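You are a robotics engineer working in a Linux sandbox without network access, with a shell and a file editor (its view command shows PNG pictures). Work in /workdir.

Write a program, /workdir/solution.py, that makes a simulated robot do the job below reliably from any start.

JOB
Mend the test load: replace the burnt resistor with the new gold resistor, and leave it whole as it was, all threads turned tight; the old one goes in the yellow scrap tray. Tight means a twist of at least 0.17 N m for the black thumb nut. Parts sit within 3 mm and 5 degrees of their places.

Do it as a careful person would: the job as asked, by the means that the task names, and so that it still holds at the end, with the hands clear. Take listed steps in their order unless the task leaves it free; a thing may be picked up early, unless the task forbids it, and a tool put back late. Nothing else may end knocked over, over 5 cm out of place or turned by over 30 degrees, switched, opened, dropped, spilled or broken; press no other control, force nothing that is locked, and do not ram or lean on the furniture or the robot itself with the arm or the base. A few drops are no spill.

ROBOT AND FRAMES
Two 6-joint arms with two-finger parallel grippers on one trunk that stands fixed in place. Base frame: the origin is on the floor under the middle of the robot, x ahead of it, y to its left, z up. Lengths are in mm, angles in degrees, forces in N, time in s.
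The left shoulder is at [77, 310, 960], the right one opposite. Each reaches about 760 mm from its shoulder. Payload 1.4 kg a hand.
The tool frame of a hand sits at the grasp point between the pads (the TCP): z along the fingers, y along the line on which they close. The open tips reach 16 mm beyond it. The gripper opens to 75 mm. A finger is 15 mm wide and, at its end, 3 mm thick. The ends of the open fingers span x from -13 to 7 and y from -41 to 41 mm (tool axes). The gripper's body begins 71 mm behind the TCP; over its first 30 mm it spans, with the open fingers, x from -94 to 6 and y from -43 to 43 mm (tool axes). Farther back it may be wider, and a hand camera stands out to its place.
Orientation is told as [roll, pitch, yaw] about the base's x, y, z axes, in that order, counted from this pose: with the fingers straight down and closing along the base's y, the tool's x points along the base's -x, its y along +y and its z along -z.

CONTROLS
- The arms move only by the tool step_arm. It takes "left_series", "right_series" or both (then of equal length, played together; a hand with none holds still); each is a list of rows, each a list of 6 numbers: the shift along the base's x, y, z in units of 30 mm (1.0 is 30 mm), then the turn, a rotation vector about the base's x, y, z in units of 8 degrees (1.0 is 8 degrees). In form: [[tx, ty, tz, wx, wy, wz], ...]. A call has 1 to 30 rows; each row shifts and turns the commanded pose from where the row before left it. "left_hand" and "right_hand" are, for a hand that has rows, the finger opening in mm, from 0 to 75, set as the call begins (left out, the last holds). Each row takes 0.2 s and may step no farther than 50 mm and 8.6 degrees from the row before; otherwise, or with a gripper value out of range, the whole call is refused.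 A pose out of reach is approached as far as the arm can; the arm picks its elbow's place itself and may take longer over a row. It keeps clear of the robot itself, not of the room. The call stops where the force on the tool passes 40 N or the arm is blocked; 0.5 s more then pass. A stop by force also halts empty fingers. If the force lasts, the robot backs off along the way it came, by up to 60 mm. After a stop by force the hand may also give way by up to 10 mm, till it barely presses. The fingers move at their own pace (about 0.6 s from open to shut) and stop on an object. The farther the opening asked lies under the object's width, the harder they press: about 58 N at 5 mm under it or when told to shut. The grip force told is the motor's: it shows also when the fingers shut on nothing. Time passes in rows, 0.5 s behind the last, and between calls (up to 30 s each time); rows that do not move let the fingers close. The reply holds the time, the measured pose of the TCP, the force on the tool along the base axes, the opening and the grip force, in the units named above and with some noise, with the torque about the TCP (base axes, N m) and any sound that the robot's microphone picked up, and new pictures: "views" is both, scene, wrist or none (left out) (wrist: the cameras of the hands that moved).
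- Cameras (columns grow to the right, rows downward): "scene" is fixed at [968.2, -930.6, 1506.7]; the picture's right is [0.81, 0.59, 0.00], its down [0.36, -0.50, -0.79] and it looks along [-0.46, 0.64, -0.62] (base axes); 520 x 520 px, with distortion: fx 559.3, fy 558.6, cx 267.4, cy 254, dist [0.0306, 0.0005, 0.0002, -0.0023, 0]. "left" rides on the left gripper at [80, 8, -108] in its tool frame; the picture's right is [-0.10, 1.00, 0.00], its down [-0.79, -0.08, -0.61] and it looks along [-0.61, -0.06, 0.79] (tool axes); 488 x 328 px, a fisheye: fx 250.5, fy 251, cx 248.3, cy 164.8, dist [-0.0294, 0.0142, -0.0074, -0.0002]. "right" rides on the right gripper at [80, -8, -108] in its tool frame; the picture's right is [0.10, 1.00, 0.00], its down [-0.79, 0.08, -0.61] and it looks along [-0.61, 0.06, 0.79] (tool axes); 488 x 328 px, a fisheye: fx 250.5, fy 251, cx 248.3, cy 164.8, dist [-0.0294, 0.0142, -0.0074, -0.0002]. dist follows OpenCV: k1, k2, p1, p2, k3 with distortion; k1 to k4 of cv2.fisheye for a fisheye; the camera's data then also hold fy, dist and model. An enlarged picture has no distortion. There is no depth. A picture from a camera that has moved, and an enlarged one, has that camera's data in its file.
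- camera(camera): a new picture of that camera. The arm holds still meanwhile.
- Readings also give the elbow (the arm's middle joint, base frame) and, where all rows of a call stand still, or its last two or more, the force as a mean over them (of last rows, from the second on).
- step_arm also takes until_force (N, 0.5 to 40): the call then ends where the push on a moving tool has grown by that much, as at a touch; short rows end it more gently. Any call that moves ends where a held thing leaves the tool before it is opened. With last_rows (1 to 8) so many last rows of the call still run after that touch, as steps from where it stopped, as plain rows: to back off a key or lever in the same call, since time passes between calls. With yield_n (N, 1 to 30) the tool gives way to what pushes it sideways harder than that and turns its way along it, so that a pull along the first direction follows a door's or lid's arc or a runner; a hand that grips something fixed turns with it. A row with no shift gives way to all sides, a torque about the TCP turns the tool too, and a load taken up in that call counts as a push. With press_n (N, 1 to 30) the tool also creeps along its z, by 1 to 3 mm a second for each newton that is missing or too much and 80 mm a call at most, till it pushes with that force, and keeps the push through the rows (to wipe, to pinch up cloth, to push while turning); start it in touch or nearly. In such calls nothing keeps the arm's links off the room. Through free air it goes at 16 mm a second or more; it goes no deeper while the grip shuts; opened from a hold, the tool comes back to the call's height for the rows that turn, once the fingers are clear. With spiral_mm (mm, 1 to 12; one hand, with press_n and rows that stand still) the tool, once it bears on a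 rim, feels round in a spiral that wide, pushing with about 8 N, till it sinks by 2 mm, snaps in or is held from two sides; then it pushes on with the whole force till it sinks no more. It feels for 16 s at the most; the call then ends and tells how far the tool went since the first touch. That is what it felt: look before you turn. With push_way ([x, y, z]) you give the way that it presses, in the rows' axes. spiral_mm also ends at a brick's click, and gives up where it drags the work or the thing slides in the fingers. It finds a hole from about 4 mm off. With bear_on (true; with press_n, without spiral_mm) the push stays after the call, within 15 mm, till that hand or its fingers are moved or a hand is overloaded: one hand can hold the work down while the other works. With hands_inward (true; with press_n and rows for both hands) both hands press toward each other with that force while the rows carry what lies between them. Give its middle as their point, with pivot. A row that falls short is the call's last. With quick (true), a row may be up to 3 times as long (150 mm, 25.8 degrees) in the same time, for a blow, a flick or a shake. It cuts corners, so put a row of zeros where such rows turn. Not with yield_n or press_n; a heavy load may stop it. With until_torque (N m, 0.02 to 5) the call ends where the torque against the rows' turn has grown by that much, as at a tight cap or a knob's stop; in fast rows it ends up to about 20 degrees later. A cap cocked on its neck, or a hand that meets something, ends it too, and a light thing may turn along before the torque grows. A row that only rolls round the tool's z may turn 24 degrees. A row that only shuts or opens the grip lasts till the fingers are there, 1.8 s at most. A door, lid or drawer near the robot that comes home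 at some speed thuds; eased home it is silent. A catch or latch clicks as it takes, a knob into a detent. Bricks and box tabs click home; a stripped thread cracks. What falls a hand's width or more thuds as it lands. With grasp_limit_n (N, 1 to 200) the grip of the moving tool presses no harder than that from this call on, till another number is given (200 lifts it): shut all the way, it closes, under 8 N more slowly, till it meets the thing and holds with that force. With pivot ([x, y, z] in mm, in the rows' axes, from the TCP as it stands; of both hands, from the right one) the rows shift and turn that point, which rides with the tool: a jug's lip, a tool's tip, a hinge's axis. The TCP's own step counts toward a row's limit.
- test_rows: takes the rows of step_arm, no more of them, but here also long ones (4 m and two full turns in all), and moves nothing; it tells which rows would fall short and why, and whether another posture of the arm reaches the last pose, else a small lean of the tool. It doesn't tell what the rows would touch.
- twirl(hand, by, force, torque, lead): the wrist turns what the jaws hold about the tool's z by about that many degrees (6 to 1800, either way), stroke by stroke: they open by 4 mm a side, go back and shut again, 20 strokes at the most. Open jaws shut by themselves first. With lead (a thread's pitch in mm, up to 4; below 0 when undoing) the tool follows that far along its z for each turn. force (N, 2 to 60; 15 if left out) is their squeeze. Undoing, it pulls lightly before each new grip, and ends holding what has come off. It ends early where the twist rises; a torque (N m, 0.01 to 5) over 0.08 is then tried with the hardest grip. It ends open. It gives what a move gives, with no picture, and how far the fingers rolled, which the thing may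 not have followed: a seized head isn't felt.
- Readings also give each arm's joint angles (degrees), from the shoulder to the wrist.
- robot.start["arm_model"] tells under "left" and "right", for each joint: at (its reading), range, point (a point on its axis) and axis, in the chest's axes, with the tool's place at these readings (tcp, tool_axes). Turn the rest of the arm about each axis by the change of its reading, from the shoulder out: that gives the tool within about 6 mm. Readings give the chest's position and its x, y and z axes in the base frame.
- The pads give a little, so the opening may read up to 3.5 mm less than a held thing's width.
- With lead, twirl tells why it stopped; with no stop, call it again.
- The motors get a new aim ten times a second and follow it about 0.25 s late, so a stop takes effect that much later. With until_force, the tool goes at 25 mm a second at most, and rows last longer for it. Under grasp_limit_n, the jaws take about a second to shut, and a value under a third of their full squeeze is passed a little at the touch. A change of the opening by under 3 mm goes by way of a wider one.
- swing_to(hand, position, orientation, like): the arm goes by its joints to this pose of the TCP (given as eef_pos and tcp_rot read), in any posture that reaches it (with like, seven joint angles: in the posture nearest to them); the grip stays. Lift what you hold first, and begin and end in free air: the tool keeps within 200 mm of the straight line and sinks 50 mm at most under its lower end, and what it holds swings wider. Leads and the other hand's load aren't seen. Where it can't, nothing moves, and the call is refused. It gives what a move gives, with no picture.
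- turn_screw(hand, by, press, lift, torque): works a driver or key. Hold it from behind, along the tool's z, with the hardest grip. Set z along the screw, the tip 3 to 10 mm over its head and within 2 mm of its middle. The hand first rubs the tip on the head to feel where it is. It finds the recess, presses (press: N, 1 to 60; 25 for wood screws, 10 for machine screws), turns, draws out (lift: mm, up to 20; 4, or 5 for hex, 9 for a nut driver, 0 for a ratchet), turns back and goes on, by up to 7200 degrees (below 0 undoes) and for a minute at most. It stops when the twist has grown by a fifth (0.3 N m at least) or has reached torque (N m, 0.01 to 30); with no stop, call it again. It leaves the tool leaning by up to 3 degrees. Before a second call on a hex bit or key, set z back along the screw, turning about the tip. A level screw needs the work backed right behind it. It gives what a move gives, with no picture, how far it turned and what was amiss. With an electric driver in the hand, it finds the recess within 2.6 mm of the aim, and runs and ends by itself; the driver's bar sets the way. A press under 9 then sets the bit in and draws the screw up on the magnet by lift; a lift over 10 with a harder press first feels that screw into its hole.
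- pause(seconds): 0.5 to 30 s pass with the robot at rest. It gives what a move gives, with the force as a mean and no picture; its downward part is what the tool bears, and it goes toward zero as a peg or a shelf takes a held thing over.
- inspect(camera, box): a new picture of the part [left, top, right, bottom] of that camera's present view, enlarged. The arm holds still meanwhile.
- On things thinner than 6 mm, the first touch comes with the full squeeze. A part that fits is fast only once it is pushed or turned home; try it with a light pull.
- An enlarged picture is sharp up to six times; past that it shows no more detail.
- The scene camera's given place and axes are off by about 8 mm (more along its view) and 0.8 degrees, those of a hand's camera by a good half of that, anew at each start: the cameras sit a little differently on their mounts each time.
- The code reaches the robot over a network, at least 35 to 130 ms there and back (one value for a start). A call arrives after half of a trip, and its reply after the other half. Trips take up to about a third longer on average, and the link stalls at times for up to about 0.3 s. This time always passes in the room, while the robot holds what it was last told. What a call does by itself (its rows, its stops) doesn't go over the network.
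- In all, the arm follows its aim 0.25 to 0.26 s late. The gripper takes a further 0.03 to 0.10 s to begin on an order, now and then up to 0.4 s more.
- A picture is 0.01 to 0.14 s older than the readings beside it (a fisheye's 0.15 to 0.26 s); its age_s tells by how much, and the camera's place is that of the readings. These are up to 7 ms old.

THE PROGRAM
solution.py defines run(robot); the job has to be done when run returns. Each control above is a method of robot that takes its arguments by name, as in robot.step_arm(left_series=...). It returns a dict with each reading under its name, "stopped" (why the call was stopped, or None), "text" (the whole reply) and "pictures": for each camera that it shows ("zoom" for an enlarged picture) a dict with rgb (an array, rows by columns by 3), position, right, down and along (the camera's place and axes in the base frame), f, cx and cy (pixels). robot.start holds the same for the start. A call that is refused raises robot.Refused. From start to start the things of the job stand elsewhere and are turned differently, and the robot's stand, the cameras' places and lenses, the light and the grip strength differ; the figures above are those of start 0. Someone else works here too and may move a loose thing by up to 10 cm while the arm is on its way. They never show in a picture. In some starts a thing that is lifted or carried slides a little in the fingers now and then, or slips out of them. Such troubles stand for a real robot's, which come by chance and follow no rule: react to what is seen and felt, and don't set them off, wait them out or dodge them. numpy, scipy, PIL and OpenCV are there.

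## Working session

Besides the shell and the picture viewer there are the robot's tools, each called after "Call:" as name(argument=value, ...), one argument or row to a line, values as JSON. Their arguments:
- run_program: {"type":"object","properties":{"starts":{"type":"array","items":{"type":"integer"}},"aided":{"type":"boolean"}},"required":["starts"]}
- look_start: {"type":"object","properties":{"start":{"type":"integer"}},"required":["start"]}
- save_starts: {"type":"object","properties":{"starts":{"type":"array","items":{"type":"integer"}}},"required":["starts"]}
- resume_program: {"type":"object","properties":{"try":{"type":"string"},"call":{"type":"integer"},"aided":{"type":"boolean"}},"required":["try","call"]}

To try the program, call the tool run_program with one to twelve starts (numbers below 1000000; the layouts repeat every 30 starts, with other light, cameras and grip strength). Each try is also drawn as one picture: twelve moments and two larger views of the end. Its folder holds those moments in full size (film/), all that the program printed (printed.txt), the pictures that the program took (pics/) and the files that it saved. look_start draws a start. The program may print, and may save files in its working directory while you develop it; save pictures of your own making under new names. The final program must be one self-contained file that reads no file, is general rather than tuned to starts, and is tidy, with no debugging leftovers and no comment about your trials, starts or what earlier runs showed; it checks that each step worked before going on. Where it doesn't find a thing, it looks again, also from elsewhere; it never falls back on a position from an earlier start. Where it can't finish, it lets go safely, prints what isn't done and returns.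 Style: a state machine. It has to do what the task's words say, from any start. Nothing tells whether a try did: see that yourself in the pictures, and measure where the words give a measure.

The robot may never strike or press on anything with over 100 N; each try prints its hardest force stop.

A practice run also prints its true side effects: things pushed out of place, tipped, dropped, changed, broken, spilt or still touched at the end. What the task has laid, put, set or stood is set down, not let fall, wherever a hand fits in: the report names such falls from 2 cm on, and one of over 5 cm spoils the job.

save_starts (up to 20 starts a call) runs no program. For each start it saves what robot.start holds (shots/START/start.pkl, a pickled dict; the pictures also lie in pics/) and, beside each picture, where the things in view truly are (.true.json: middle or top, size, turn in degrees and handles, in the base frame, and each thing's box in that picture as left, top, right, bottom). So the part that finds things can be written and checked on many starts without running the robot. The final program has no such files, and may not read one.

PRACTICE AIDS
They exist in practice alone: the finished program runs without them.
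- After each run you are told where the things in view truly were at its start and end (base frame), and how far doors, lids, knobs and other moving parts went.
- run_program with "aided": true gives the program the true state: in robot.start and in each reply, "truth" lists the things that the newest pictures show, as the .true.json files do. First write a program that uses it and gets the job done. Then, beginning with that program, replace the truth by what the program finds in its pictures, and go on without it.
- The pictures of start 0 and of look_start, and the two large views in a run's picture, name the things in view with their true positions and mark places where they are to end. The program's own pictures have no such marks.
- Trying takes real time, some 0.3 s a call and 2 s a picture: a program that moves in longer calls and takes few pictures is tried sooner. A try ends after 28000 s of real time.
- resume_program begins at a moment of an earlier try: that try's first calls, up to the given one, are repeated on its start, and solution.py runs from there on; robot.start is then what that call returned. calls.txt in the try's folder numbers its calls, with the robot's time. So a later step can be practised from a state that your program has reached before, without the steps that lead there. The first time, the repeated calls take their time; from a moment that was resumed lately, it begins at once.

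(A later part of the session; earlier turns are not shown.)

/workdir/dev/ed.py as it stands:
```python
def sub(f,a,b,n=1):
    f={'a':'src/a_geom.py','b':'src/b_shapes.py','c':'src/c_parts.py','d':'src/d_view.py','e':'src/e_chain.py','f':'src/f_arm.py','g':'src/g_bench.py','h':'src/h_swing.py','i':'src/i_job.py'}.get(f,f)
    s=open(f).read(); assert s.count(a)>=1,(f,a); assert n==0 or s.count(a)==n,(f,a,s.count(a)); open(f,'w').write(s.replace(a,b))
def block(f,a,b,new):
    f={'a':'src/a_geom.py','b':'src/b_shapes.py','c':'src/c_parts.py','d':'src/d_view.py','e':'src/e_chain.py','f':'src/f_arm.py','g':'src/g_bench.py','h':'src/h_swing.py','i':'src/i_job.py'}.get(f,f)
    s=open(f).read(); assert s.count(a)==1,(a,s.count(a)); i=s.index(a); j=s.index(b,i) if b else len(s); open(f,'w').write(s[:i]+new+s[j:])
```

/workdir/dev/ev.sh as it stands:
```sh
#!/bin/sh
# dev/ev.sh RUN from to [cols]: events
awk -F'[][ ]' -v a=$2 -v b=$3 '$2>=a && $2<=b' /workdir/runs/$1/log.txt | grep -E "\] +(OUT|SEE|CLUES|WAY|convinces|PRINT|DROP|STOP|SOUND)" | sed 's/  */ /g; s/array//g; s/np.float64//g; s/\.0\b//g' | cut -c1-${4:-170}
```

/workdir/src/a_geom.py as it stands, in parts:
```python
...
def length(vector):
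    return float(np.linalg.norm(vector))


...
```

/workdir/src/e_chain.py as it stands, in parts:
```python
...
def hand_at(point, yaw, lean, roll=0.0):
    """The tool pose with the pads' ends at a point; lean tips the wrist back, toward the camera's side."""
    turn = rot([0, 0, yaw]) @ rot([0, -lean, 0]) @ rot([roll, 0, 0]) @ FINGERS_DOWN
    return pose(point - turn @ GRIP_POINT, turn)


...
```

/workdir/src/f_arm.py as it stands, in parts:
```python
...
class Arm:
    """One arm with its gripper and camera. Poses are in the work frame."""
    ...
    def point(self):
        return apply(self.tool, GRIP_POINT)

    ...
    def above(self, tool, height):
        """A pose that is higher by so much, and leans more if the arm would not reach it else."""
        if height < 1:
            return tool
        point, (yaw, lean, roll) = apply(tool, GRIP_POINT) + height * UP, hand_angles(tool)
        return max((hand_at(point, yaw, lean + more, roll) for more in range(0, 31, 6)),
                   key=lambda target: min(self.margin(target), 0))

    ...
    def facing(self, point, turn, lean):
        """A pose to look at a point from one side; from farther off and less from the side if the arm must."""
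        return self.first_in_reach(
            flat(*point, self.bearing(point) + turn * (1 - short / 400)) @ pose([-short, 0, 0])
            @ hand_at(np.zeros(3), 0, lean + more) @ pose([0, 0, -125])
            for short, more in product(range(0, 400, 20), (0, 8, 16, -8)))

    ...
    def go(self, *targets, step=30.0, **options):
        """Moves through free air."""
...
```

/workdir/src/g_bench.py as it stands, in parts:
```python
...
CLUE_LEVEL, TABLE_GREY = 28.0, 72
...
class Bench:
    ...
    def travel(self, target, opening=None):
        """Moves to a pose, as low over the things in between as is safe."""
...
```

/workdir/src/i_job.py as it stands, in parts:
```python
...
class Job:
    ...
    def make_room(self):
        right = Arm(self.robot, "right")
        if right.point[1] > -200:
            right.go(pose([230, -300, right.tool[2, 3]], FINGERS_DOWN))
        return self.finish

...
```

```bash
cd /workdir && cat > tmp/e.py <<'EOF'
from ed import sub, block
block('i','    def make_room(self):','    def find_case','''    def make_room(self):
        """Lifts the right hand over all that stands on the bench and draws it back, unless it hangs low and far off."""
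        right = self.right
        if length(right.point - RIGHT_REST) > 50 and (right.point[1] > -285 or right.point[2] > 950):
            right.go(right.above(right.tool, RIGHT_REST[2] - right.point[2]), hand_at(RIGHT_REST, 0, 30))
        return self.finish

''')
sub('i','''        self.robot, self.arm = robot, Arm(robot, "left")''','''        self.robot, self.arm, self.right = robot, Arm(robot, "left"), Arm(robot, "right")''')
sub('i','''CASE_LOOKOUTS = (''','''RIGHT_REST = np.array([240.0, -310.0, 1100.0])    # in the base frame
CASE_LOOKOUTS = (''')
sub('g','''        point = np.r_[point[:2], height]
        yaw =''','''        point = np.r_[point[0], max(point[1], RIGHT_BOUND), height]
        yaw =''')
sub('g','''            self.travel(arm.facing(centre, turn, lean), 75)''','''            self.travel(arm.facing(np.maximum(centre, [-np.inf, RIGHT_BOUND, 0]), turn, lean), 75)''')
sub('g','''CLUE_LEVEL, TABLE_GREY''','''RIGHT_BOUND = -215    # the hand looks from no farther right, as a tall card stands beside the board
CLUE_LEVEL, TABLE_GREY''')
EOF
PYTHONPATH=dev python3 tmp/e.py; for s in 46 53 50 57; do echo == $s; dev/ev.sh 019_start$s 0 9999 190 | grep -v "convinces" | grep -B4 -A6 "PRINT Could" | grep -v CLUES | head -70; done
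```

```text
== 46
[320 546.6] SEE new resistor (([ 97.5, -34.7, 13.4]), 40, 0) TRUE [([94, -31, 15], -53, 10)]
[322 550.3] WAY 28.72 (0, 18, 28, 9, 15, -16, 0, 0) [40. 43. 0.]
[324 554.9] SEE new resistor (([ 99.2, -28.3, 13.7]), 35, 0) TRUE [([94, -31, 15], -53, 10)]
[328 558.5] SEE fails new resistor (([ 99.2, -28.3, 13.7]), 35, 0) TRUE [([94, -31, 15], -53, 10)]
[328 558.5] PRINT Could not fit the new resistor: the new resistor does not show where it should be
[341 575.3] OUT new resistor [ 85.12 -26.95] (([ 96.2, -32.2, 13.5]), 40, 12) TRUE [([94, -31, 15], -53, 10)]
[343 582.3] WAY 65.17 (0, 18, 42, 10.5, 60, 0, -30, 0) [ 6. 34. 5.]
[345 586.6] SEE new resistor (([ 97. , -30.1, 13.4]), 39, 10) TRUE [([94, -31, 15], -53, 10)]
[348 590.3] SEE new resistor (([ 99.1, -27.8, 13.4]), 40, 9) TRUE [([94, -31, 15], -53, 10)]
[359 604.2] SEE new resistor (([ 96.2, -30.7, 35.3]), 10, 10) held TRUE [([93, -31, 34], -81, 10)]
--
[412 669.9] SEE new resistor (([ 0.7, -0.2, 25.5]), 0, 0) TRUE [([0, 0, 26], -90, 0)]
[414 673.6] SEE heat sink (([ 1.8, 279.6, 9.4]), 91, 0) TRUE [([1, 280, 8], 1, 0)]
[414 673.6] WAY 0.11 (-90, 36, 54, 3.5, 0, 0, 0, 0) [ 1. 22. 0.]
[417 676.7] SEE fails heat sink (([ 1.8, 279.6, 9.4]), 91, 0) TRUE [([-55, 279, 8], 1, 0)]
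[417 676.7] PRINT Could not fit the heat sink: the heat sink does not show where it should be
[427 692.8] OUT heat sink [-24.65 267.33] False TRUE [([-55, 279, 8], 1, 0)]
[433 726.9] OUT heat sink [105.7 547.42] False TRUE [([-55, 279, 8], 1, 0)]
[439 753.9] OUT heat sink [ 1.77 279.61] (([-54. , 270.8, 9.9]), 91, 3) TRUE [([-55, 279, 8], 1, 0)]
[439 753.9] WAY 7.27 (-90, 36, 54, 3.5, 0, 0, 0, 0) [-1. 22. 3.]
[441 780.5] SEE heat sink (([-53.6, 274.6, 8.9]), 91, 2) TRUE [([-55, 279, 8], 1, 0)]
== 53
[120 239.7] SEE left thumb nut (([ -3. , 130.9, 16.5]), -124, 0) TRUE [([0, 132, 15], -86, 0), ([0, -72, 63], -90, 0)]
[123 242.6] SEE right thumb nut (([ -0.5, -70.7, 63.8]), 1, 0) TRUE [([0, 132, 15], -86, 0), ([0, -72, 63], -90, 0)]
[204 422] SEE right thumb nut (([ 4.4, -73.1, 82.4]), -87, 0) held TRUE [([0, 132, 15], -86, 0), ([1, -72, 79], -20, 1)]
[205 426.5] STOP stopped in row 15 (left hand): the held thing left the tool; the commanded pose is now the measured one
[205 426.5] PRINT Could not take off the right thumb nut: the arm was stopped: stopped in row 15 (left hand): the held thing left the tool; the commanded pose is now the measured one
[220 443.9] OUT right thumb nut [ 39.28 136.36] (([ 46.1, 136.7, 17. ]), -83, 0) TRUE [([0, 132, 15], -86, 0), ([46, 135, 15], -54, 0)]
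[223 449.7] SEE cover (([-0.1, 0. , 65.5]), 0, 0) TRUE [([-1, -1, 64], -90, 0)]
[225 453.1] WAY 1.03 (0, 56, 72, 7.5, 0, 0, 0, 0) [ 0. 22. 0.]
[245 478.8] SEE cover (([-5.5, -0.9, 93.8]), 0, 1) held TRUE [([-5, 1, 92], -91, 1)]
[247 483.8] SEE cover (([ -0.6, 414.9, 41. ]), -1, 0) held TRUE [([-1, 414, 38], -91, 0)]
--
[308 561.4] SEE heat sink (([ 1.1, 277.1, 12.5]), 90, 0) TRUE [([2, 276, 8], 0, 0)]
[312 568.1] WAY 4.54 (0, 18, 32, 10.5, 0, 0, 0, 0) [ 0. 36. 0.]
[326 589] SOUND pop | ['heard: pop']
[332 594.3] STOP stopped in row 1 (left hand): the held thing left the tool; the commanded pose is now the measured one
[332 594.3] PRINT Could not put the burnt resistor in the scrap tray: the arm was stopped: stopped in row 1 (left hand): the held thing left the tool; the commanded pose is now the measured 
[347 612.8] OUT burnt resistor [ 0.03 -0.3 ] (([ 0.4, -0.8, 27.8]), -2, 0) TRUE [([0, -1, 27], -91, 0)]
[347 612.8] WAY 7.04 (0, 18, 32, 10.5, 0, 0, 0, 0) [ 0. 46. 0.]
[370 647.8] SEE scrap tray (([ 0.4, -184.6, 17.4]), 179, 0) TRUE [([0, -175, 21], -90, 0)]
[372 650.4] DROP burnt resistor from [ -45.45 -122.58 74.8 ] tilt 23.37
[375 655.6] PRINT Could not put the burnt resistor in the scrap tray: forced drop
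[390 671.2] OUT burnt resistor [-67.05 -81.62] (([-64.3, -80.2, 19.2]), -75, 21) TRUE [([-65, -81, 21], -162, 158)]
[392 677.9] SEE scrap tray (([ 5.5, -185.1, 16.9]), -177, 0) TRUE [([0, -178, 21], -87, 0)]
[392 677.9] WAY 21.12 (0, 18, 32, 10.5, 0, 0, 0, 0) [-92. 42. 28.]
[394 684.5] SEE burnt resistor (([-62. , -84.9, 19.4]), -72, 21) TRUE [([-65, -81, 21], -162, 158)]
[397 687.9] SEE burnt resistor (([-62.8, -84. , 19.5]), -75, 21) TRUE [([-65, -81, 21], -162, 158)]
--
[560 898.6] SEE heat sink (([ 1.7, -0.5, 44.8]), 0, 0) TRUE [([1, 1, 44], -90, 0)]
[562 903.1] SEE cover (([ -0.5, 411.5, 12.6]), 0, 0) TRUE [([-1, 410, 12], -90, 0)]
[562 903.1] WAY 0.31 (0, 56, 72, 7.5, 0, 0, 0, 0) [ 0. 22. -0.]
[565 906.1] SEE fails cover (([ -0.5, 411.5, 12.6]), 0, 0) TRUE [([-40, 338, 12], -90, 0)]
[565 906.1] PRINT Could not fit the cover: the cover does not show where it should be
[575 922.8] OUT cover [-49.15 341.76] (([-40.8, 338.9, 13.8]), 1, 0) TRUE [([-40, 338, 12], -90, 0)]
[575 922.8] WAY 0.08 (0, 56, 72, 7.5, 0, 0, 0, 0) [ 1. 22. 0.]
[577 932.2] SEE cover (([-40.1, 340.3, 13. ]), 1, 0) TRUE [([-40, 338, 12], -90, 0)]
[580 935.5] SEE cover (([-40.3, 340.4, 13. ]), 1, 0) TRUE [([-40, 338, 12], -90, 0)]
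[593 952] SEE cover (([-42.2, 337.4, 35.8]), 0, 1) held TRUE [([-43, 337, 34], -90, 1)]
[595 954.8] DROP cover from [-37.25 279.26 73.06] tilt 2.92
[598 961] PRINT Could not fit the cover: forced drop
[610 976.9] OUT cover [-50.04 274.68] (([-38.3, 279.4, 18.7]), 0, 4) TRUE [([-38, 278, 17], -90, 4)]
[610 976.9] WAY 1.42 (0, 56, 72, 7.5, 0, 0, 0, 0) [ 2. 21. -4.]
[612 985.9] SEE cover (([-37.3, 279.8, 18.6]), 0, 4) TRUE [([-38, 278, 17], -90, 4)]
[615 989.2] SEE cover (([-37.9, 279.9, 18.4]), 0, 4) TRUE [([-38, 278, 17], -90, 4)]
[626 1002.1] SEE cover (([-39.5, 279.8, 41. ]), 1, 4) held TRUE [([-40, 278, 40], -90, 3)]
== 50
[407 652.4] SEE heat sink (([ 4.4, 282.1, 8.3]), 91, 0) TRUE [([0, 279, 8], 0, 0)]
[410 655.9] SEE heat sink (([ 1.7, 282.1, 11.7]), 90, 0) TRUE [([0, 279, 8], 0, 0)]
[421 669.3] SEE heat sink (([ 0. , 281.6, 35. ]), 90, 0) held TRUE [([-2, 279, 30], 0, 1)]
[423 674.4] DROP heat sink from [-2.09 38.06 81.31] tilt 3.62
[426 680.4] PRINT Could not fit the heat sink: forced drop
[443 698.6] OUT heat sink [ 6.25 32.64] (([-14. , 33.8, 57.6]), 22, 5) TRUE [([-14, 36, 54], -68, 7)]
[443 698.6] WAY 3.22 (-90, 36, 54, 3.5, 0, 0, 0, 0) [-68. 17. 1.]
[445 710.2] SEE heat sink (([-13.2, 35.6, 55.2]), 22, 6) TRUE [([-14, 36, 54], -68, 7)]
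[448 713.6] SEE heat sink (([-13.2, 36.5, 56.5]), 22, 7) TRUE [([-14, 36, 54], -68, 7)]
[458 725.2] SEE heat sink (([-13.8, 36.6, 75.8]), 21, 8) held TRUE [([-14, 36, 73], -68, 7)]
--
[541 825.4] SEE left thumb nut (([ 0.7, 132.5, 16.9]), -104, 0) TRUE [([1, 131, 15], -64, 0), ([51, 130, 15], 11, 0)]
[544 828.8] SEE left thumb nut (([ -0.3, 132.8, 16.9]), -100, 0) TRUE [([1, 131, 15], -64, 0), ([51, 130, 15], 11, 0)]
[555 842.5] SEE left thumb nut (([ 4.7, 132.2, 40.6]), -100, 1) held TRUE [([3, 132, 39], -65, 1), ([51, 130, 15], 11, 0)]
[556 845.5] DROP left thumb nut from [ 3.3 91.96 77.34] tilt 0.87
[559 850.9] PRINT Could not fit the left thumb nut: forced drop
[574 868.8] OUT left thumb nut [-36. 68.] (([-41.2, 71.7, 39.6]), -47, 90) TRUE [([27, 150, 15], -121, 0), ([51, 130, 15], 11, 0)]
[576 878.6] PRINT Could not fit the left thumb nut: there is no way to take hold of the left thumb nut
[590 896.8] OUT left thumb nut [-36.33 72. ] False TRUE [([27, 150, 15], -121, 0), ([51, 130, 15], 11, 0)]
[596 908.8] OUT left thumb nut [ 15.29 149.75] (([ 27.9, 151.2, 17. ]), -101, 0) TRUE [([27, 150, 15], -121, 0), ([51, 130, 15], 11, 0)]
[596 908.8] WAY 0.12 (90, 24, 44, 3.5, 0, 0, 0, 0) [-17. 22. 0.]
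[598 914.6] SEE left thumb nut (([ 27.4, 152. , 17.1]), -109, 0) TRUE [([27, 150, 15], -121, 0), ([51, 130, 15], 11, 0)]
[601 918] SEE left thumb nut (([ 26.7, 151.6, 17.1]), -108, 0) TRUE [([27, 150, 15], -121, 0), ([51, 130, 15], 11, 0)]
== 57
[32 50.1] OUT new resistor [-39.08 132.16] (([-33.1, 132.7, 18. ]), 167, 0) TRUE [([-33, 132, 18], 77, 0)]
[35 56.4] SEE left thumb nut (([ 0.2, 72.4, 64.9]), 4, 0) TRUE [([0, 72, 63], -90, 0), ([0, -72, 63], -90, 0)]
[86 187.9] SEE left thumb nut (([ 0.2, 71.6, 86.3]), -19, 0) held TRUE [([1, 70, 84], 91, 0), ([0, -72, 63], -90, 0)]
[88 191.5] DROP left thumb nut from [11.11 90.86 76.27] tilt 11.21
[91 196.5] PRINT Could not take off the left thumb nut: forced drop
[105 214.8] OUT left thumb nut [ 12.22 120.19] (([ 22.2, 119.6, 14. ]), -166, 180) TRUE [([22, 119, 15], -110, 180), ([0, -72, 63], -90, 0)]
[107 219.7] WAY 39.64 (90, 24, 44, 3.5, 0, 0, 0, 0) [ 74. -34. -0.]
[109 226.7] SEE left thumb nut (([ 20.6, 117.5, 14.1]), -15, 180) TRUE [([22, 119, 15], -110, 180), ([0, -72, 63], -90, 0)]
[112 230.2] SEE left thumb nut (([ 20. , 118.6, 14.1]), -18, 180) TRUE [([22, 119, 15], -110, 180), ([0, -72, 63], -90, 0)]
[123 244] SEE left thumb nut (([ 20.9, 117.9, 40.4]), -18, 179) held TRUE [([23, 119, 38], -110, 179), ([0, -72, 63], -90, 0)]
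--
[715 1139.6] SEE right thumb nut (([ 10.1, 170.2, 17.3]), -99, 0) TRUE [([0, 72, 63], 55, 0), ([8, 170, 15], -123, 0)]
[718 1143] SEE right thumb nut (([ 10.8, 171.7, 17.3]), -100, 0) TRUE [([0, 72, 63], 55, 0), ([8, 170, 15], -123, 0)]
[728 1155.2] SEE right thumb nut (([ 14. , 171.6, 41. ]), -100, 0) held TRUE [([0, 72, 63], 55, 0), ([10, 170, 39], -123, 0)]
[730 1160.6] DROP right thumb nut from [ 3.16 -32.72 94.09] tilt 5.88
[733 1165.7] PRINT Could not fit the right thumb nut: forced drop
[748 1184.6] OUT right thumb nut [ -0.77 -70.9 ] (([-10.3, -64.7, 63.8]), 49, 90) TRUE [([0, 72, 63], 55, 0), ([-12, -64, 66], 40, 160)]
[750 1197.3] WAY 0.02 (90, 24, 44, 3.5, 0, 0, 0, 0) [-41. 22. -0.]
[752 1202.9] SEE right thumb nut (([-11.7, -65.6, 63.9]), 54, 90) TRUE [([0, 72, 63], 55, 0), ([-12, -64, 66], 40, 160)]
[755 1205.2] SEE right thumb nut (([-13.1, -63.9, 63.9]), 51, 90) TRUE [([0, 72, 63], 55, 0), ([-12, -64, 66], 40, 160)]
[757 1208.5] WAY 3.51 (90, 24, 44, 3.5, 0, 0, 0, 0) [-39. 8. -0.]
```

```bash
cd /workdir && dev/ev.sh 019_start56 290 420 190 | grep -v "convinces\|CLUES" | head -30; grep -h "SEE scrap\|OUT scrap" runs/019_start*/log.txt | cut -c1-130 | head -60
```

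```text
[295 532.8] OUT burnt resistor [ -15.04 -165.79] (([ -13.8, -169.1, 18. ]), -3, 0) TRUE [([-13, -167, 22], -91, 0)]
[297 539.4] SEE scrap tray (([ 0.4, -178.2, 19.7]), 0, 0) TRUE [([0, -175, 21], -90, 0)]
[299 543.5] SEE new resistor (([-15.5, 214.2, 18.2]), -23, 0) TRUE [([-18, 215, 18], -113, 0)]
[299 543.5] WAY 0.33 (0, 18, 32, 10.5, 0, 0, 0, 0) [-23. 22. 0.]
[301 547.8] SEE new resistor (([-16.5, 215.3, 19.4]), -24, 0) TRUE [([-18, 215, 18], -113, 0)]
[304 551.5] SEE new resistor (([-16.9, 216.5, 19.8]), -23, 0) TRUE [([-18, 215, 18], -113, 0)]
[315 565.8] SEE new resistor (([-15.4, 214.3, 42.1]), -24, 1) held TRUE [([-17, 215, 40], -114, 1)]
[316 567.8] DROP new resistor from [-10.38 159.83 81.16] tilt 0.76
[319 572.9] PRINT Could not fit the new resistor: forced drop
[331 589.1] OUT new resistor [-13.46 158.27] (([ -9.2, 159.7, 18. ]), -18, 0) TRUE [([-11, 160, 18], -108, 0)]
[331 589.1] WAY 9.54 (0, 18, 32, 10.5, 0, 0, 0, 0) [-18. 36. -0.]
[333 598.3] SEE new resistor (([ -9.5, 160.9, 19.1]), -18, 0) TRUE [([-11, 160, 18], -108, 0)]
[336 602] SEE new resistor (([-10.8, 162.4, 18.5]), -18, 0) TRUE [([-11, 160, 18], -108, 0)]
[346 614.2] SEE new resistor (([ -6.6, 162.6, 41.2]), -18, 1) held TRUE [([-8, 162, 40], -108, 0)]
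[349 617.8] SEE new resistor (([-0.8, 0.5, 50.3]), 0, 1) held TRUE [([-2, 0, 50], -90, 1)]
[354 624] SEE new resistor (([-0.2, 0.3, 37.1]), 0, 0) held TRUE [([-1, 0, 36], -90, 1)]
[359 629.8] SOUND snap | ['heard: snap']
[364 636] SEE new resistor (([ 1.1, -0.5, 25.2]), 0, 0) TRUE [([0, 0, 26], -90, 0)]
[366 639.7] SEE heat sink (([ 2.4, 281.5, 14.2]), 91, 0) TRUE [([1, 280, 8], 0, 0)]
[366 639.7] WAY 0.06 (-90, 36, 54, 3.5, 0, 0, 0, 0) [ 1. 22. 0.]
[368 642.6] SEE heat sink (([ 2.4, 282.9, 12.7]), 90, 0) TRUE [([1, 280, 8], 0, 0)]
[371 646.3] SEE heat sink (([ 1.7, 283.2, 12.8]), 91, 0) TRUE [([1, 280, 8], 0, 0)]
[383 662] SEE heat sink (([ 1.7, 280.3, 35.4]), 90, 0) held TRUE [([0, 278, 29], 0, 1)]
[386 666.8] SEE heat sink (([-1.8, -2.3, 93.4]), 0, 1) held TRUE [([-2, -2, 89], -90, 1)]
[391 673] SEE heat sink (([ 0.3, -0.5, 77.8]), 0, 0) held TRUE [([0, 0, 74], -90, 2)]
[398 682.8] SEE heat sink (([-0.1, -0.3, 74.6]), 0, 2) held TRUE [([0, 1, 73], -90, 2)]
[403 688.9] SEE heat sink (([ 0.7, 1.6, 78.8]), 0, 1) held TRUE [([0, 2, 75], -90, 1)]
[406 691.3] SEE heat sink (([ 0.1, -0.8, 76.8]), 0, 1) held TRUE [([0, 0, 73], -90, 2)]
[20 32.4] OUT scrap tray [   1.46 -176.06] (array([   2.4, -177.4,   21.8]), 0, 0) TRUE [([0.0, -175.0, 21.0], -90.0, 0)]
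[304 551.3] SEE scrap tray (array([   3.4, -178.7,   18.8]), 0, 0)  TRUE [([0.0, -175.0, 21.0], -90.0, 0)]
[306 553.5] SEE scrap tray (array([   2.6, -178.5,   20.8]), 0, 0)  TRUE [([0.0, -175.0, 21.0], -90.0, 0)]
[323 572.3] SEE scrap tray (array([   5.1, -177.5,   20.2]), 0, 0)  TRUE [([0.0, -175.0, 21.0], -90.0, 0)]
[20 28.7] OUT scrap tray [   0.75 -175.3 ] (array([   1.1, -178.3,   21.7]), 180, 0) TRUE [([0.0, -175.0, 21.0], -90.0, 0)]
[307 530.6] SEE scrap tray (array([   2.4, -178.3,   18.7]), -180, 0)  TRUE [([0.0, -174.0, 21.0], -90.0, 0)]
[309 532.7] SEE scrap tray (array([   2.2, -177.4,   20.3]), -180, 0)  TRUE [([0.0, -174.0, 21.0], -90.0, 0)]
[323 546.8] SEE scrap tray (array([   2.7, -178.1,   19.7]), -180, 0)  TRUE [([0.0, -174.0, 21.0], -90.0, 0)]
[21 29.8] OUT scrap tray [   4.07 -175.7 ] (array([   3.9, -176.6,   21.5]), 0, 0) TRUE [([0.0, -175.0, 21.0], -90.0, 0)]
[498 840.5] SEE scrap tray (array([  -2.2, -180.7,   20. ]), 0, 0)  TRUE [([1.0, -175.0, 21.0], -90.0, 0)]
[500 842.9] SEE scrap tray (array([  -0. , -178.8,   21.2]), 0, 0)  TRUE [([1.0, -175.0, 21.0], -90.0, 0)]
[517 860.8] SEE scrap tray (array([   1.3, -178.8,   20.8]), 0, 0)  TRUE [([1.0, -175.0, 21.0], -90.0, 0)]
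[21 31.0] OUT scrap tray [   0.04 -176.33] (array([   1.1, -178.3,   20.8]), -180, 0) TRUE [([0.0, -175.0, 21.0], -90.0, 0)]
[329 621.2] SEE scrap tray (array([   0.4, -181.4,   17.1]), 180, 0)  TRUE [([0.0, -175.0, 21.0], -90.0, 0)]
[331 623.2] SEE scrap tray (array([   0. , -179.6,   20.4]), -180, 0)  TRUE [([0.0, -175.0, 21.0], -90.0, 0)]
[348 640.3] SEE scrap tray (array([   1.9, -179.8,   19.8]), -180, 0)  TRUE [([0.0, -175.0, 21.0], -90.0, 0)]
[21 29.6] OUT scrap tray [   5.26 -180.24] (array([   3.4, -176.5,   24.2]), 0, 0) TRUE [([0.0, -175.0, 21.0], -90.0, 0)]
[373 661.7] SEE scrap tray (array([  -1.9, -181.1,   18.8]), 0, 0)  TRUE [([0.0, -175.0, 21.0], -90.0, 0)]
[375 664.2] SEE scrap tray (array([  -0.6, -179.6,   20.8]), 0, 0)  TRUE [([0.0, -175.0, 21.0], -90.0, 0)]
[391 681.6] SEE scrap tray (array([   0.7, -179.5,   19.7]), 0, 0)  TRUE [([0.0, -175.0, 21.0], -90.0, 0)]
[20 28.9] OUT scrap tray [  -1.09 -176.28] (array([  -0.3, -175.9,   20.8]), 0, 0) TRUE [([0.0, -175.0, 21.0], -90.0, 0)]
[299 523.5] SEE scrap tray (array([   3.5, -179.1,   18.3]), 0, 0)  TRUE [([0.0, -175.0, 21.0], -90.0, 0)]
[301 525.8] SEE scrap tray (array([   1.7, -178.6,   20.6]), 0, 0)  TRUE [([0.0, -175.0, 21.0], -90.0, 0)]
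[318 543.9] SEE scrap tray (array([   4.4, -178.4,   19.4]), 0, 0)  TRUE [([0.0, -175.0, 21.0], -90.0, 0)]
[21 30.1] OUT scrap tray [   3.91 -181.03] (array([   0.1, -177.8,   22.8]), 0, 0) TRUE [([0.0, -175.0, 21.0], -90.0, 0)]
[336 575.7] SEE scrap tray (array([   3.6, -180.2,   18.4]), 0, 0)  TRUE [([0.0, -174.0, 21.0], -90.0, 0)]
[338 577.9] SEE scrap tray (array([   1.2, -179.1,   19.8]), 0, 0)  TRUE [([0.0, -174.0, 21.0], -90.0, 0)]
[349 589.4] SEE scrap tray (array([   4.7, -179. ,   19.5]), 0, 0)  TRUE [([0.0, -174.0, 21.0], -90.0, 0)]
[20 28.1] OUT scrap tray [  -1.72 -175.01] (array([   0.6, -176.5,   21.9]), 0, 0) TRUE [([0.0, -175.0, 21.0], -90.0, 0)]
[312 531.1] SEE scrap tray (array([   4.6, -180.4,   17.8]), 0, 0)  TRUE [([0.0, -175.0, 21.0], -90.0, 0)]
[314 533.4] SEE scrap tray (array([   2.9, -179.5,   20.2]), 0, 0)  TRUE [([0.0, -175.0, 21.0], -90.0, 0)]
[330 549.9] SEE scrap tray (array([   5.1, -179.4,   18.8]), 0, 0)  TRUE [([0.0, -175.0, 21.0], -90.0, 0)]
[20 28.4] OUT scrap tray [   0.76 -174.04] (array([   1.2, -176.1,   20.6]), 0, 0) TRUE [([360.0, -75.0, 21.0], -90.0, 0)]
[278 494.5] SEE scrap tray (array([  -0.2, -180.5,   16.6]), 0, 0)  TRUE [([-1.0, -175.0, 21.0], -90.0, 0)]
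[280 496.5] SEE scrap tray (array([  -1.7, -179.3,   20. ]), 0, 0)  TRUE [([-1.0, -175.0, 21.0], -90.0, 0)]
[297 513.5] SEE scrap tray (array([   0.4, -179.2,   19.5]), 0, 0)  TRUE [([0.0, -175.0, 21.0], -90.0, 0)]
[21 29.1] OUT scrap tray [   0.51 -174.83] (array([   1.2, -176.5,   19.7]), 180, 0) TRUE [([0.0, -175.0, 21.0], -90.0, 0)]
[370 647.8] SEE scrap tray (array([   0.4, -184.6,   17.4]), 179, 0)  TRUE [([0.0, -175.0, 21.0], -90.0, 0)]
[392 677.9] SEE scrap tray (array([   5.5, -185.1,   16.9]), -177, 0)  TRUE [([0.0, -178.0, 21.0], -87.0, 0)]
[410 707.4] SEE scrap tray (array([   4. , -183.4,   15.2]), -177, 0)  TRUE [([0.0, -178.0, 21.0], -87.0, 0)]
[412 710.1] SEE scrap tray (array([   9.5, -187.2,   17. ]), -177, 0)  TRUE [([0.0, -178.0, 21.0], -87.0, 0)]
[426 724.9] SEE scrap tray (array([   4.4, -185.8,   18.7]), -177, 0)  TRUE [([0.0, -178.0, 21.0], -87.0, 0)]
[21 32.4] OUT scrap tray [  -0.64 -174.62] (array([  -2. , -178.4,   20.8]), 0, 0) TRUE [([0.0, -175.0, 21.0], -90.0, 0)]
[278 508.5] SEE scrap tray (array([   0.4, -178.5,   19.5]), 0, 0)  TRUE [([0.0, -175.0, 21.0], -90.0, 0)]
[297 539.4] SEE scrap tray (array([   0.4, -178.2,   19.7]), 0, 0)  TRUE [([0.0, -175.0, 21.0], -90.0, 0)]
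[21 31.4] OUT scrap tray [   2.37 -177.49] (array([   2. , -178.8,   21.9]), 0, 0) TRUE [([0.0, -175.0, 21.0], -90.0, 0)]
[393 675.8] SEE scrap tray (array([   2.7, -179.9,   18.7]), 0, 0)  TRUE [([0.0, -175.0, 21.0], -90.0, 0)]
[395 678.0] SEE scrap tray (array([   1.8, -177.7,   20.8]), 0, 0)  TRUE [([0.0, -175.0, 21.0], -90.0, 0)]
[411 694.8] SEE scrap tray (array([   3.7, -179.1,   19.6]), 0, 0)  TRUE [([0.0, -175.0, 21.0], -90.0, 0)]
```

```bash
cd /workdir && cat dev/sh.py dev/pf.py dev/o3.py; sed -n 70,163p src/d_view.py
```

```text
import sys; sys.path.insert(0,'/workdir/dev')
from lib import *
R=Run(sys.argv[1]); cols=int(sys.argv[2]); sz=int(sys.argv[3]); gain=float(sys.argv[4])
ns=[int(x) for x in sys.argv[5:]]
ns=[n for n in ns if n in R.views]
mont([R.over(n,2 if R.view(n).image.shape[0]<400 else 1,gain=gain) for n in ns],cols,(sz,int(sz*.8)),'tmp/a.jpg',ns)
# generic shape-parameter fit
import sys; sys.path.insert(0,'/workdir/dev')
from lib import *
def sym(a,b,out,tint,step=3,trim=0,mx=(1,-1),my=(1,-1)):
    return np.vstack([edge(np.multiply(a,m),np.multiply(b,m),np.multiply(out,m),tint,step,trim) for m in [(i,j,1) for i in mx for j in my]])
def parfit(V,groups,solids,p,fixed,spread,its=4,first=3,keep=lambda name,rows,eye:np.ones(len(rows),bool)):
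    for it in range(its):
        data=[]
        for e in V:
            v,oth,T,T0=e; G=groups(p); S=Shape(solids(p),list(G.values()))
            f=v.fit(S,T,spread,oth,search=first if it==0 else 0,reach=1.5); e[2]=T=f.pose
            rows=np.vstack(list(G.values())); gid=np.concatenate([[i]*len(g) for i,g in enumerate(G.values())]); eye=apply(inverse(T),v.eye)
            ok=~S.hides(eye,rows[:,:3],-.15)&v.sees(apply(T,rows[:,:3]),oth)&np.concatenate([keep(k,g,eye) for k,g in G.items()])
            px,nr=v.expected(rows,T); q,g=v.edges_near(px,nr,rows[:,9:],max(2,(1.2 if it<2 else .7)*v.scale(T[:3,3]))); data.append((ok&g,q,nr,gid,ok))
            if it==its-1: print(v.n,difference(T0,T),round(f.support,2),f.count)
        keys=[k for k in p if k not in fixed]; x0=np.array([p[k] for k in keys],float); n=len(keys)
        def res(x):
            pp=dict(p,**dict(zip(keys,x))); rows=np.vstack(list(groups(pp).values())); o=[]
            for i,((v,b,T,T0),(ok,q,nr,gid,_)) in enumerate(zip(V,data)):
                TT=moved(T,x[n+6*i:][:6]); o.append((((v.project(apply(TT,rows[:,:3]))-q)*nr).sum(1)/v.scale(T[:3,3]))[ok])
            return np.concatenate(o)
        x=np.r_[x0,np.zeros(6*len(V))]; pr=np.r_[np.full(n,.5),np.tile(1/np.square(spread),len(V))]
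        for k in range(2):
            e=res(x); Jm=np.stack([res(x+.02*u)-e for u in np.eye(len(x))],1)/.02; w=1/(1+(e/.25)**2)**2/.04
            x=x-np.linalg.solve(Jm.T@(Jm*w[:,None])+np.diag(pr),Jm.T@(w*e))
        p=dict(p,**dict(zip(keys,x[:n].round(2).tolist())))
        for i,e_ in enumerate(V): e_[2]=moved(e_[2],x[n+6*i:][:6])
    print(p); e=res(x); gid=np.concatenate([d[3][d[0]] for d in data]); tot=np.concatenate([d[3][d[4]] for d in data])
    for i,k in enumerate(groups(p)):
        if (gid==i).any(): print(k,(abs(e[gid==i])<.25).sum(),(gid==i).sum(),(tot==i).sum(),np.percentile(abs(e[gid==i]),[50,80]))
    return p
def seg(a,b,out,tint,n):
    a,b=np.array(a,float),np.array(b,float); return edge(a,b,out,tint,length(b-a)/n)
def symn(a,b,out,tint,n,mx=(1,-1),my=(1,-1)):
    return np.vstack([seg(np.multiply(a,m),np.multiply(b,m),np.multiply(out,m),tint,n) for m in [(i,j,1) for i in mx for j in my]])
import sys; sys.path.insert(0,'/workdir/dev')
from o1 import *
# o3.py run:n ... : the three views, colour mask and the best guess
ims=[]; names=[]
for a in sys.argv[1:]:
    r,n=a.split(':'); r=r if '_' in r else '018_start'+r
    for n,bench,part,views,spot,reach,true in load_out(r,int(n)):
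        G=[]; f0=Part.likely_poses
        def f(self,*a): g=f0(self,*a); G.extend(g); return g
        Part.likely_poses=f; ok=bench.make_out(part,views,spot,reach); Part.likely_poses=f0
        print(a,ok,true,[(round(s,2),apply(p,part.middle).round().tolist(),round(heading(p)),round(tilt(p))) for s,p in G[:3]])
        for v in views:
            im=overlay(v,[(part.outline,part.place if ok else G[0][1],bench.others(part))],1,gain=1.3)
            m=part.colour(*(v.image[...,:3]*bench.balance).transpose(2,0,1)).astype(np.uint8)
            im[(cv2.dilate(m,None)-m)>0]=(255,255,0); ims.append(im); names.append(a)
mont(ims,3,(420,330),'tmp/a.jpg',names)

    def scale(self, point):
        """Pixels to the mm at this point."""
        return self.focal[0] / length(point - self.eye)

    def visible_edges(self, shape, place, others, with_marks=True):
        rows = shape.edges(apply(inverse(place), self.eye), with_marks)
        return rows[self.sees(apply(place, rows[:, :3]), others)]

    def expected(self, rows, place):
        """Where the edge samples fall in the picture, and their outward normals there."""
        points = apply(place, rows[:, :3])
        pixels = self.project(points)
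        way = self.project(points + .2 * rows[:, 3:6] @ place[:3, :3].T) - pixels
        out = self.project(points + .2 * rows[:, 6:9] @ place[:3, :3].T) - pixels
        normals = np.c_[-way[:, 1], way[:, 0]] / (np.hypot(*way.T)[:, None] + 1e-12)
        return pixels, normals * np.where((normals * out).sum(1) < 0, -1, 1)[:, None]

    def edges_near(self, pixels, normals, tints, reach):
        """Finds along each normal the place where the tint drops most."""
        span = max(2, round(reach / 5), round(self.focal[0] / 500))
        offsets = np.arange(-2 * round(reach) - span - 1, 2 * round(reach) + span + 2) / 2
        lines = pixels[:, None] + offsets[:, None] * normals[:, None]
        aside = np.c_[-normals[:, 1], normals[:, 0]][:, None] * span / 2
        profile = (sum(sample(self.image, lines + k * aside) for k in (-1, 0, 1)) * tints[:, None]).sum(2) / 3
        drops, offsets = profile[:, :-2 * span] - profile[:, 2 * span:], offsets[span:-span]
        peaks = (drops[:, 1:-1] >= drops[:, :-2]) & (drops[:, 1:-1] >= drops[:, 2:])
        best = 1 + np.argmax(drops[:, 1:-1] * peaks * np.exp(-.5 * (offsets[1:-1] / reach) ** 2), 1)
        before, at, after = (drops[np.arange(len(best)), best + k] for k in (-1, 0, 1))
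        fine = np.clip(.25 * (before - after) / np.minimum(before - 2 * at + after, -1e-6), -.5, .5)
        return pixels + (offsets[best] + fine)[:, None] * normals, (at > 3) & (at >= before) & (at >= after)

    def likely_places(self, rows, guess, search, turn):
        """The few poses, shifted by up to search and turned by up to turn, whose edges match the picture best."""
        middle = apply(guess, rows[:, :3].mean(0))
        stride = max(1.0, search * self.scale(middle) / 16)
        smooth = cv2.GaussianBlur(self.image, (0, 0), stride)
        steps = np.arange(-search * self.scale(middle), search * self.scale(middle) + .1, stride)
        shifts = np.stack(np.meshgrid(steps, steps), -1)
        to_space = np.linalg.pinv((self.project(middle + np.eye(3)) - self.project(middle)).T)
        turns = round(turn * np.ptp(rows[:, :2], axis=0).max() / 300)
        peaks = []
        for depth, yaw in product((-.6, 0, .6), np.linspace(-turn, turn, 2 * turns + 1) if turns else [0]):
            place = pose(depth * search * unit(middle - self.eye)) @ about(middle, yaw * UP) @ guess
            pixels, normals = self.expected(rows, place)
            spots = pixels[:, None, None] + shifts
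            inner, outer = (sample(smooth, spots + k * stride * normals[:, None, None], cv2.INTER_LINEAR) for k in (-1, 1))
            score = np.tanh(np.einsum("nijc,nc->nij", inner - outer, rows[:, 9:]) / 15).mean(0)
            score *= 1 - .1 * (shifts ** 2).sum(2) / steps[0] ** 2
            peaks += [(score[i, j], pose(to_space @ shifts[i, j]) @ place)
                      for i, j in np.argwhere(score >= cv2.dilate(score, np.ones((5, 5))))]
        return [place for _, place in sorted(peaks, key=lambda peak: -peak[0])[:4]]

    def refine(self, shape, place, guess, spread, others, reach):
        """Draws a shape's edges onto those in the picture that lie within reach."""
        prior, scale = np.diag(1 / np.square(spread)), self.scale(apply(place, shape.corners.mean(0)))
        finest = max(1.5, .5 * scale)
        for window in [*np.geomspace(max(reach * scale, finest), finest, 4 if reach < 3 else 8), finest]:
            rows = self.visible_edges(shape, place, others, window <= max(2.5 * scale, finest + .01))
            if len(rows) < 8:
                return Fit(guess, 0.0, 0, np.zeros((6, 6)))
            pixels, normals = self.expected(rows, place)
            found, good = self.edges_near(pixels, normals, rows[:, 9:], window)
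            for _ in range(3):
                points = apply(place, rows[:, :3])
                errors = ((self.project(points) - found) * normals).sum(1)
                rates = np.stack([((self.project(points + .01 * axis) - found) * normals).sum(1) - errors
                                  for axis in np.eye(3)], 1) / .01
                slopes = np.c_[rates, np.radians(np.cross(points - place[:3, 3], rates))]
                weights = good / (1 + (3 * errors / window) ** 2) ** 2 / (window / 3) ** 2
                information = slopes.T @ (slopes * weights[:, None])
                pull = slopes.T @ (weights * errors) + prior @ difference(guess, place)
                place = moved(place, -np.linalg.solve(information + prior, pull))
        matched = normals[good & (np.abs(errors) < .65 * finest)]
        shares = np.linalg.eigvals(np.linalg.solve(normals.T @ normals + np.eye(2), matched.T @ matched))
        return Fit(place, float(shares.real.min()), len(matched), information)

    def fit(self, shape, guess, spread, others=(), search=0.0, turn=0.0, reach=1.5):
        """Fits a shape to the picture. spread: how far guess may be off, in its three shifts and three turns.

        The support of the result is the share of its edges that were found, in the direction where it is least.
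        """
        rows = self.visible_edges(shape, guess, others)
        starts = [guess]
        if search and len(rows) >= 8:
            starts += self.likely_places(rows[::len(rows) // 150 + 1], guess, search, turn)
        return max((self.refine(shape, start, guess, spread, others, reach) for start in starts),
                   key=lambda fit: fit.support * fit.count / (1 + .02 * length(difference(guess, fit.pose) / spread) ** 2))


def best(fits):
    return max(fits, key=lambda fit: fit.support * fit.count, default=Fit(np.eye(4), 0.0, 0, np.zeros((6, 6))))
```

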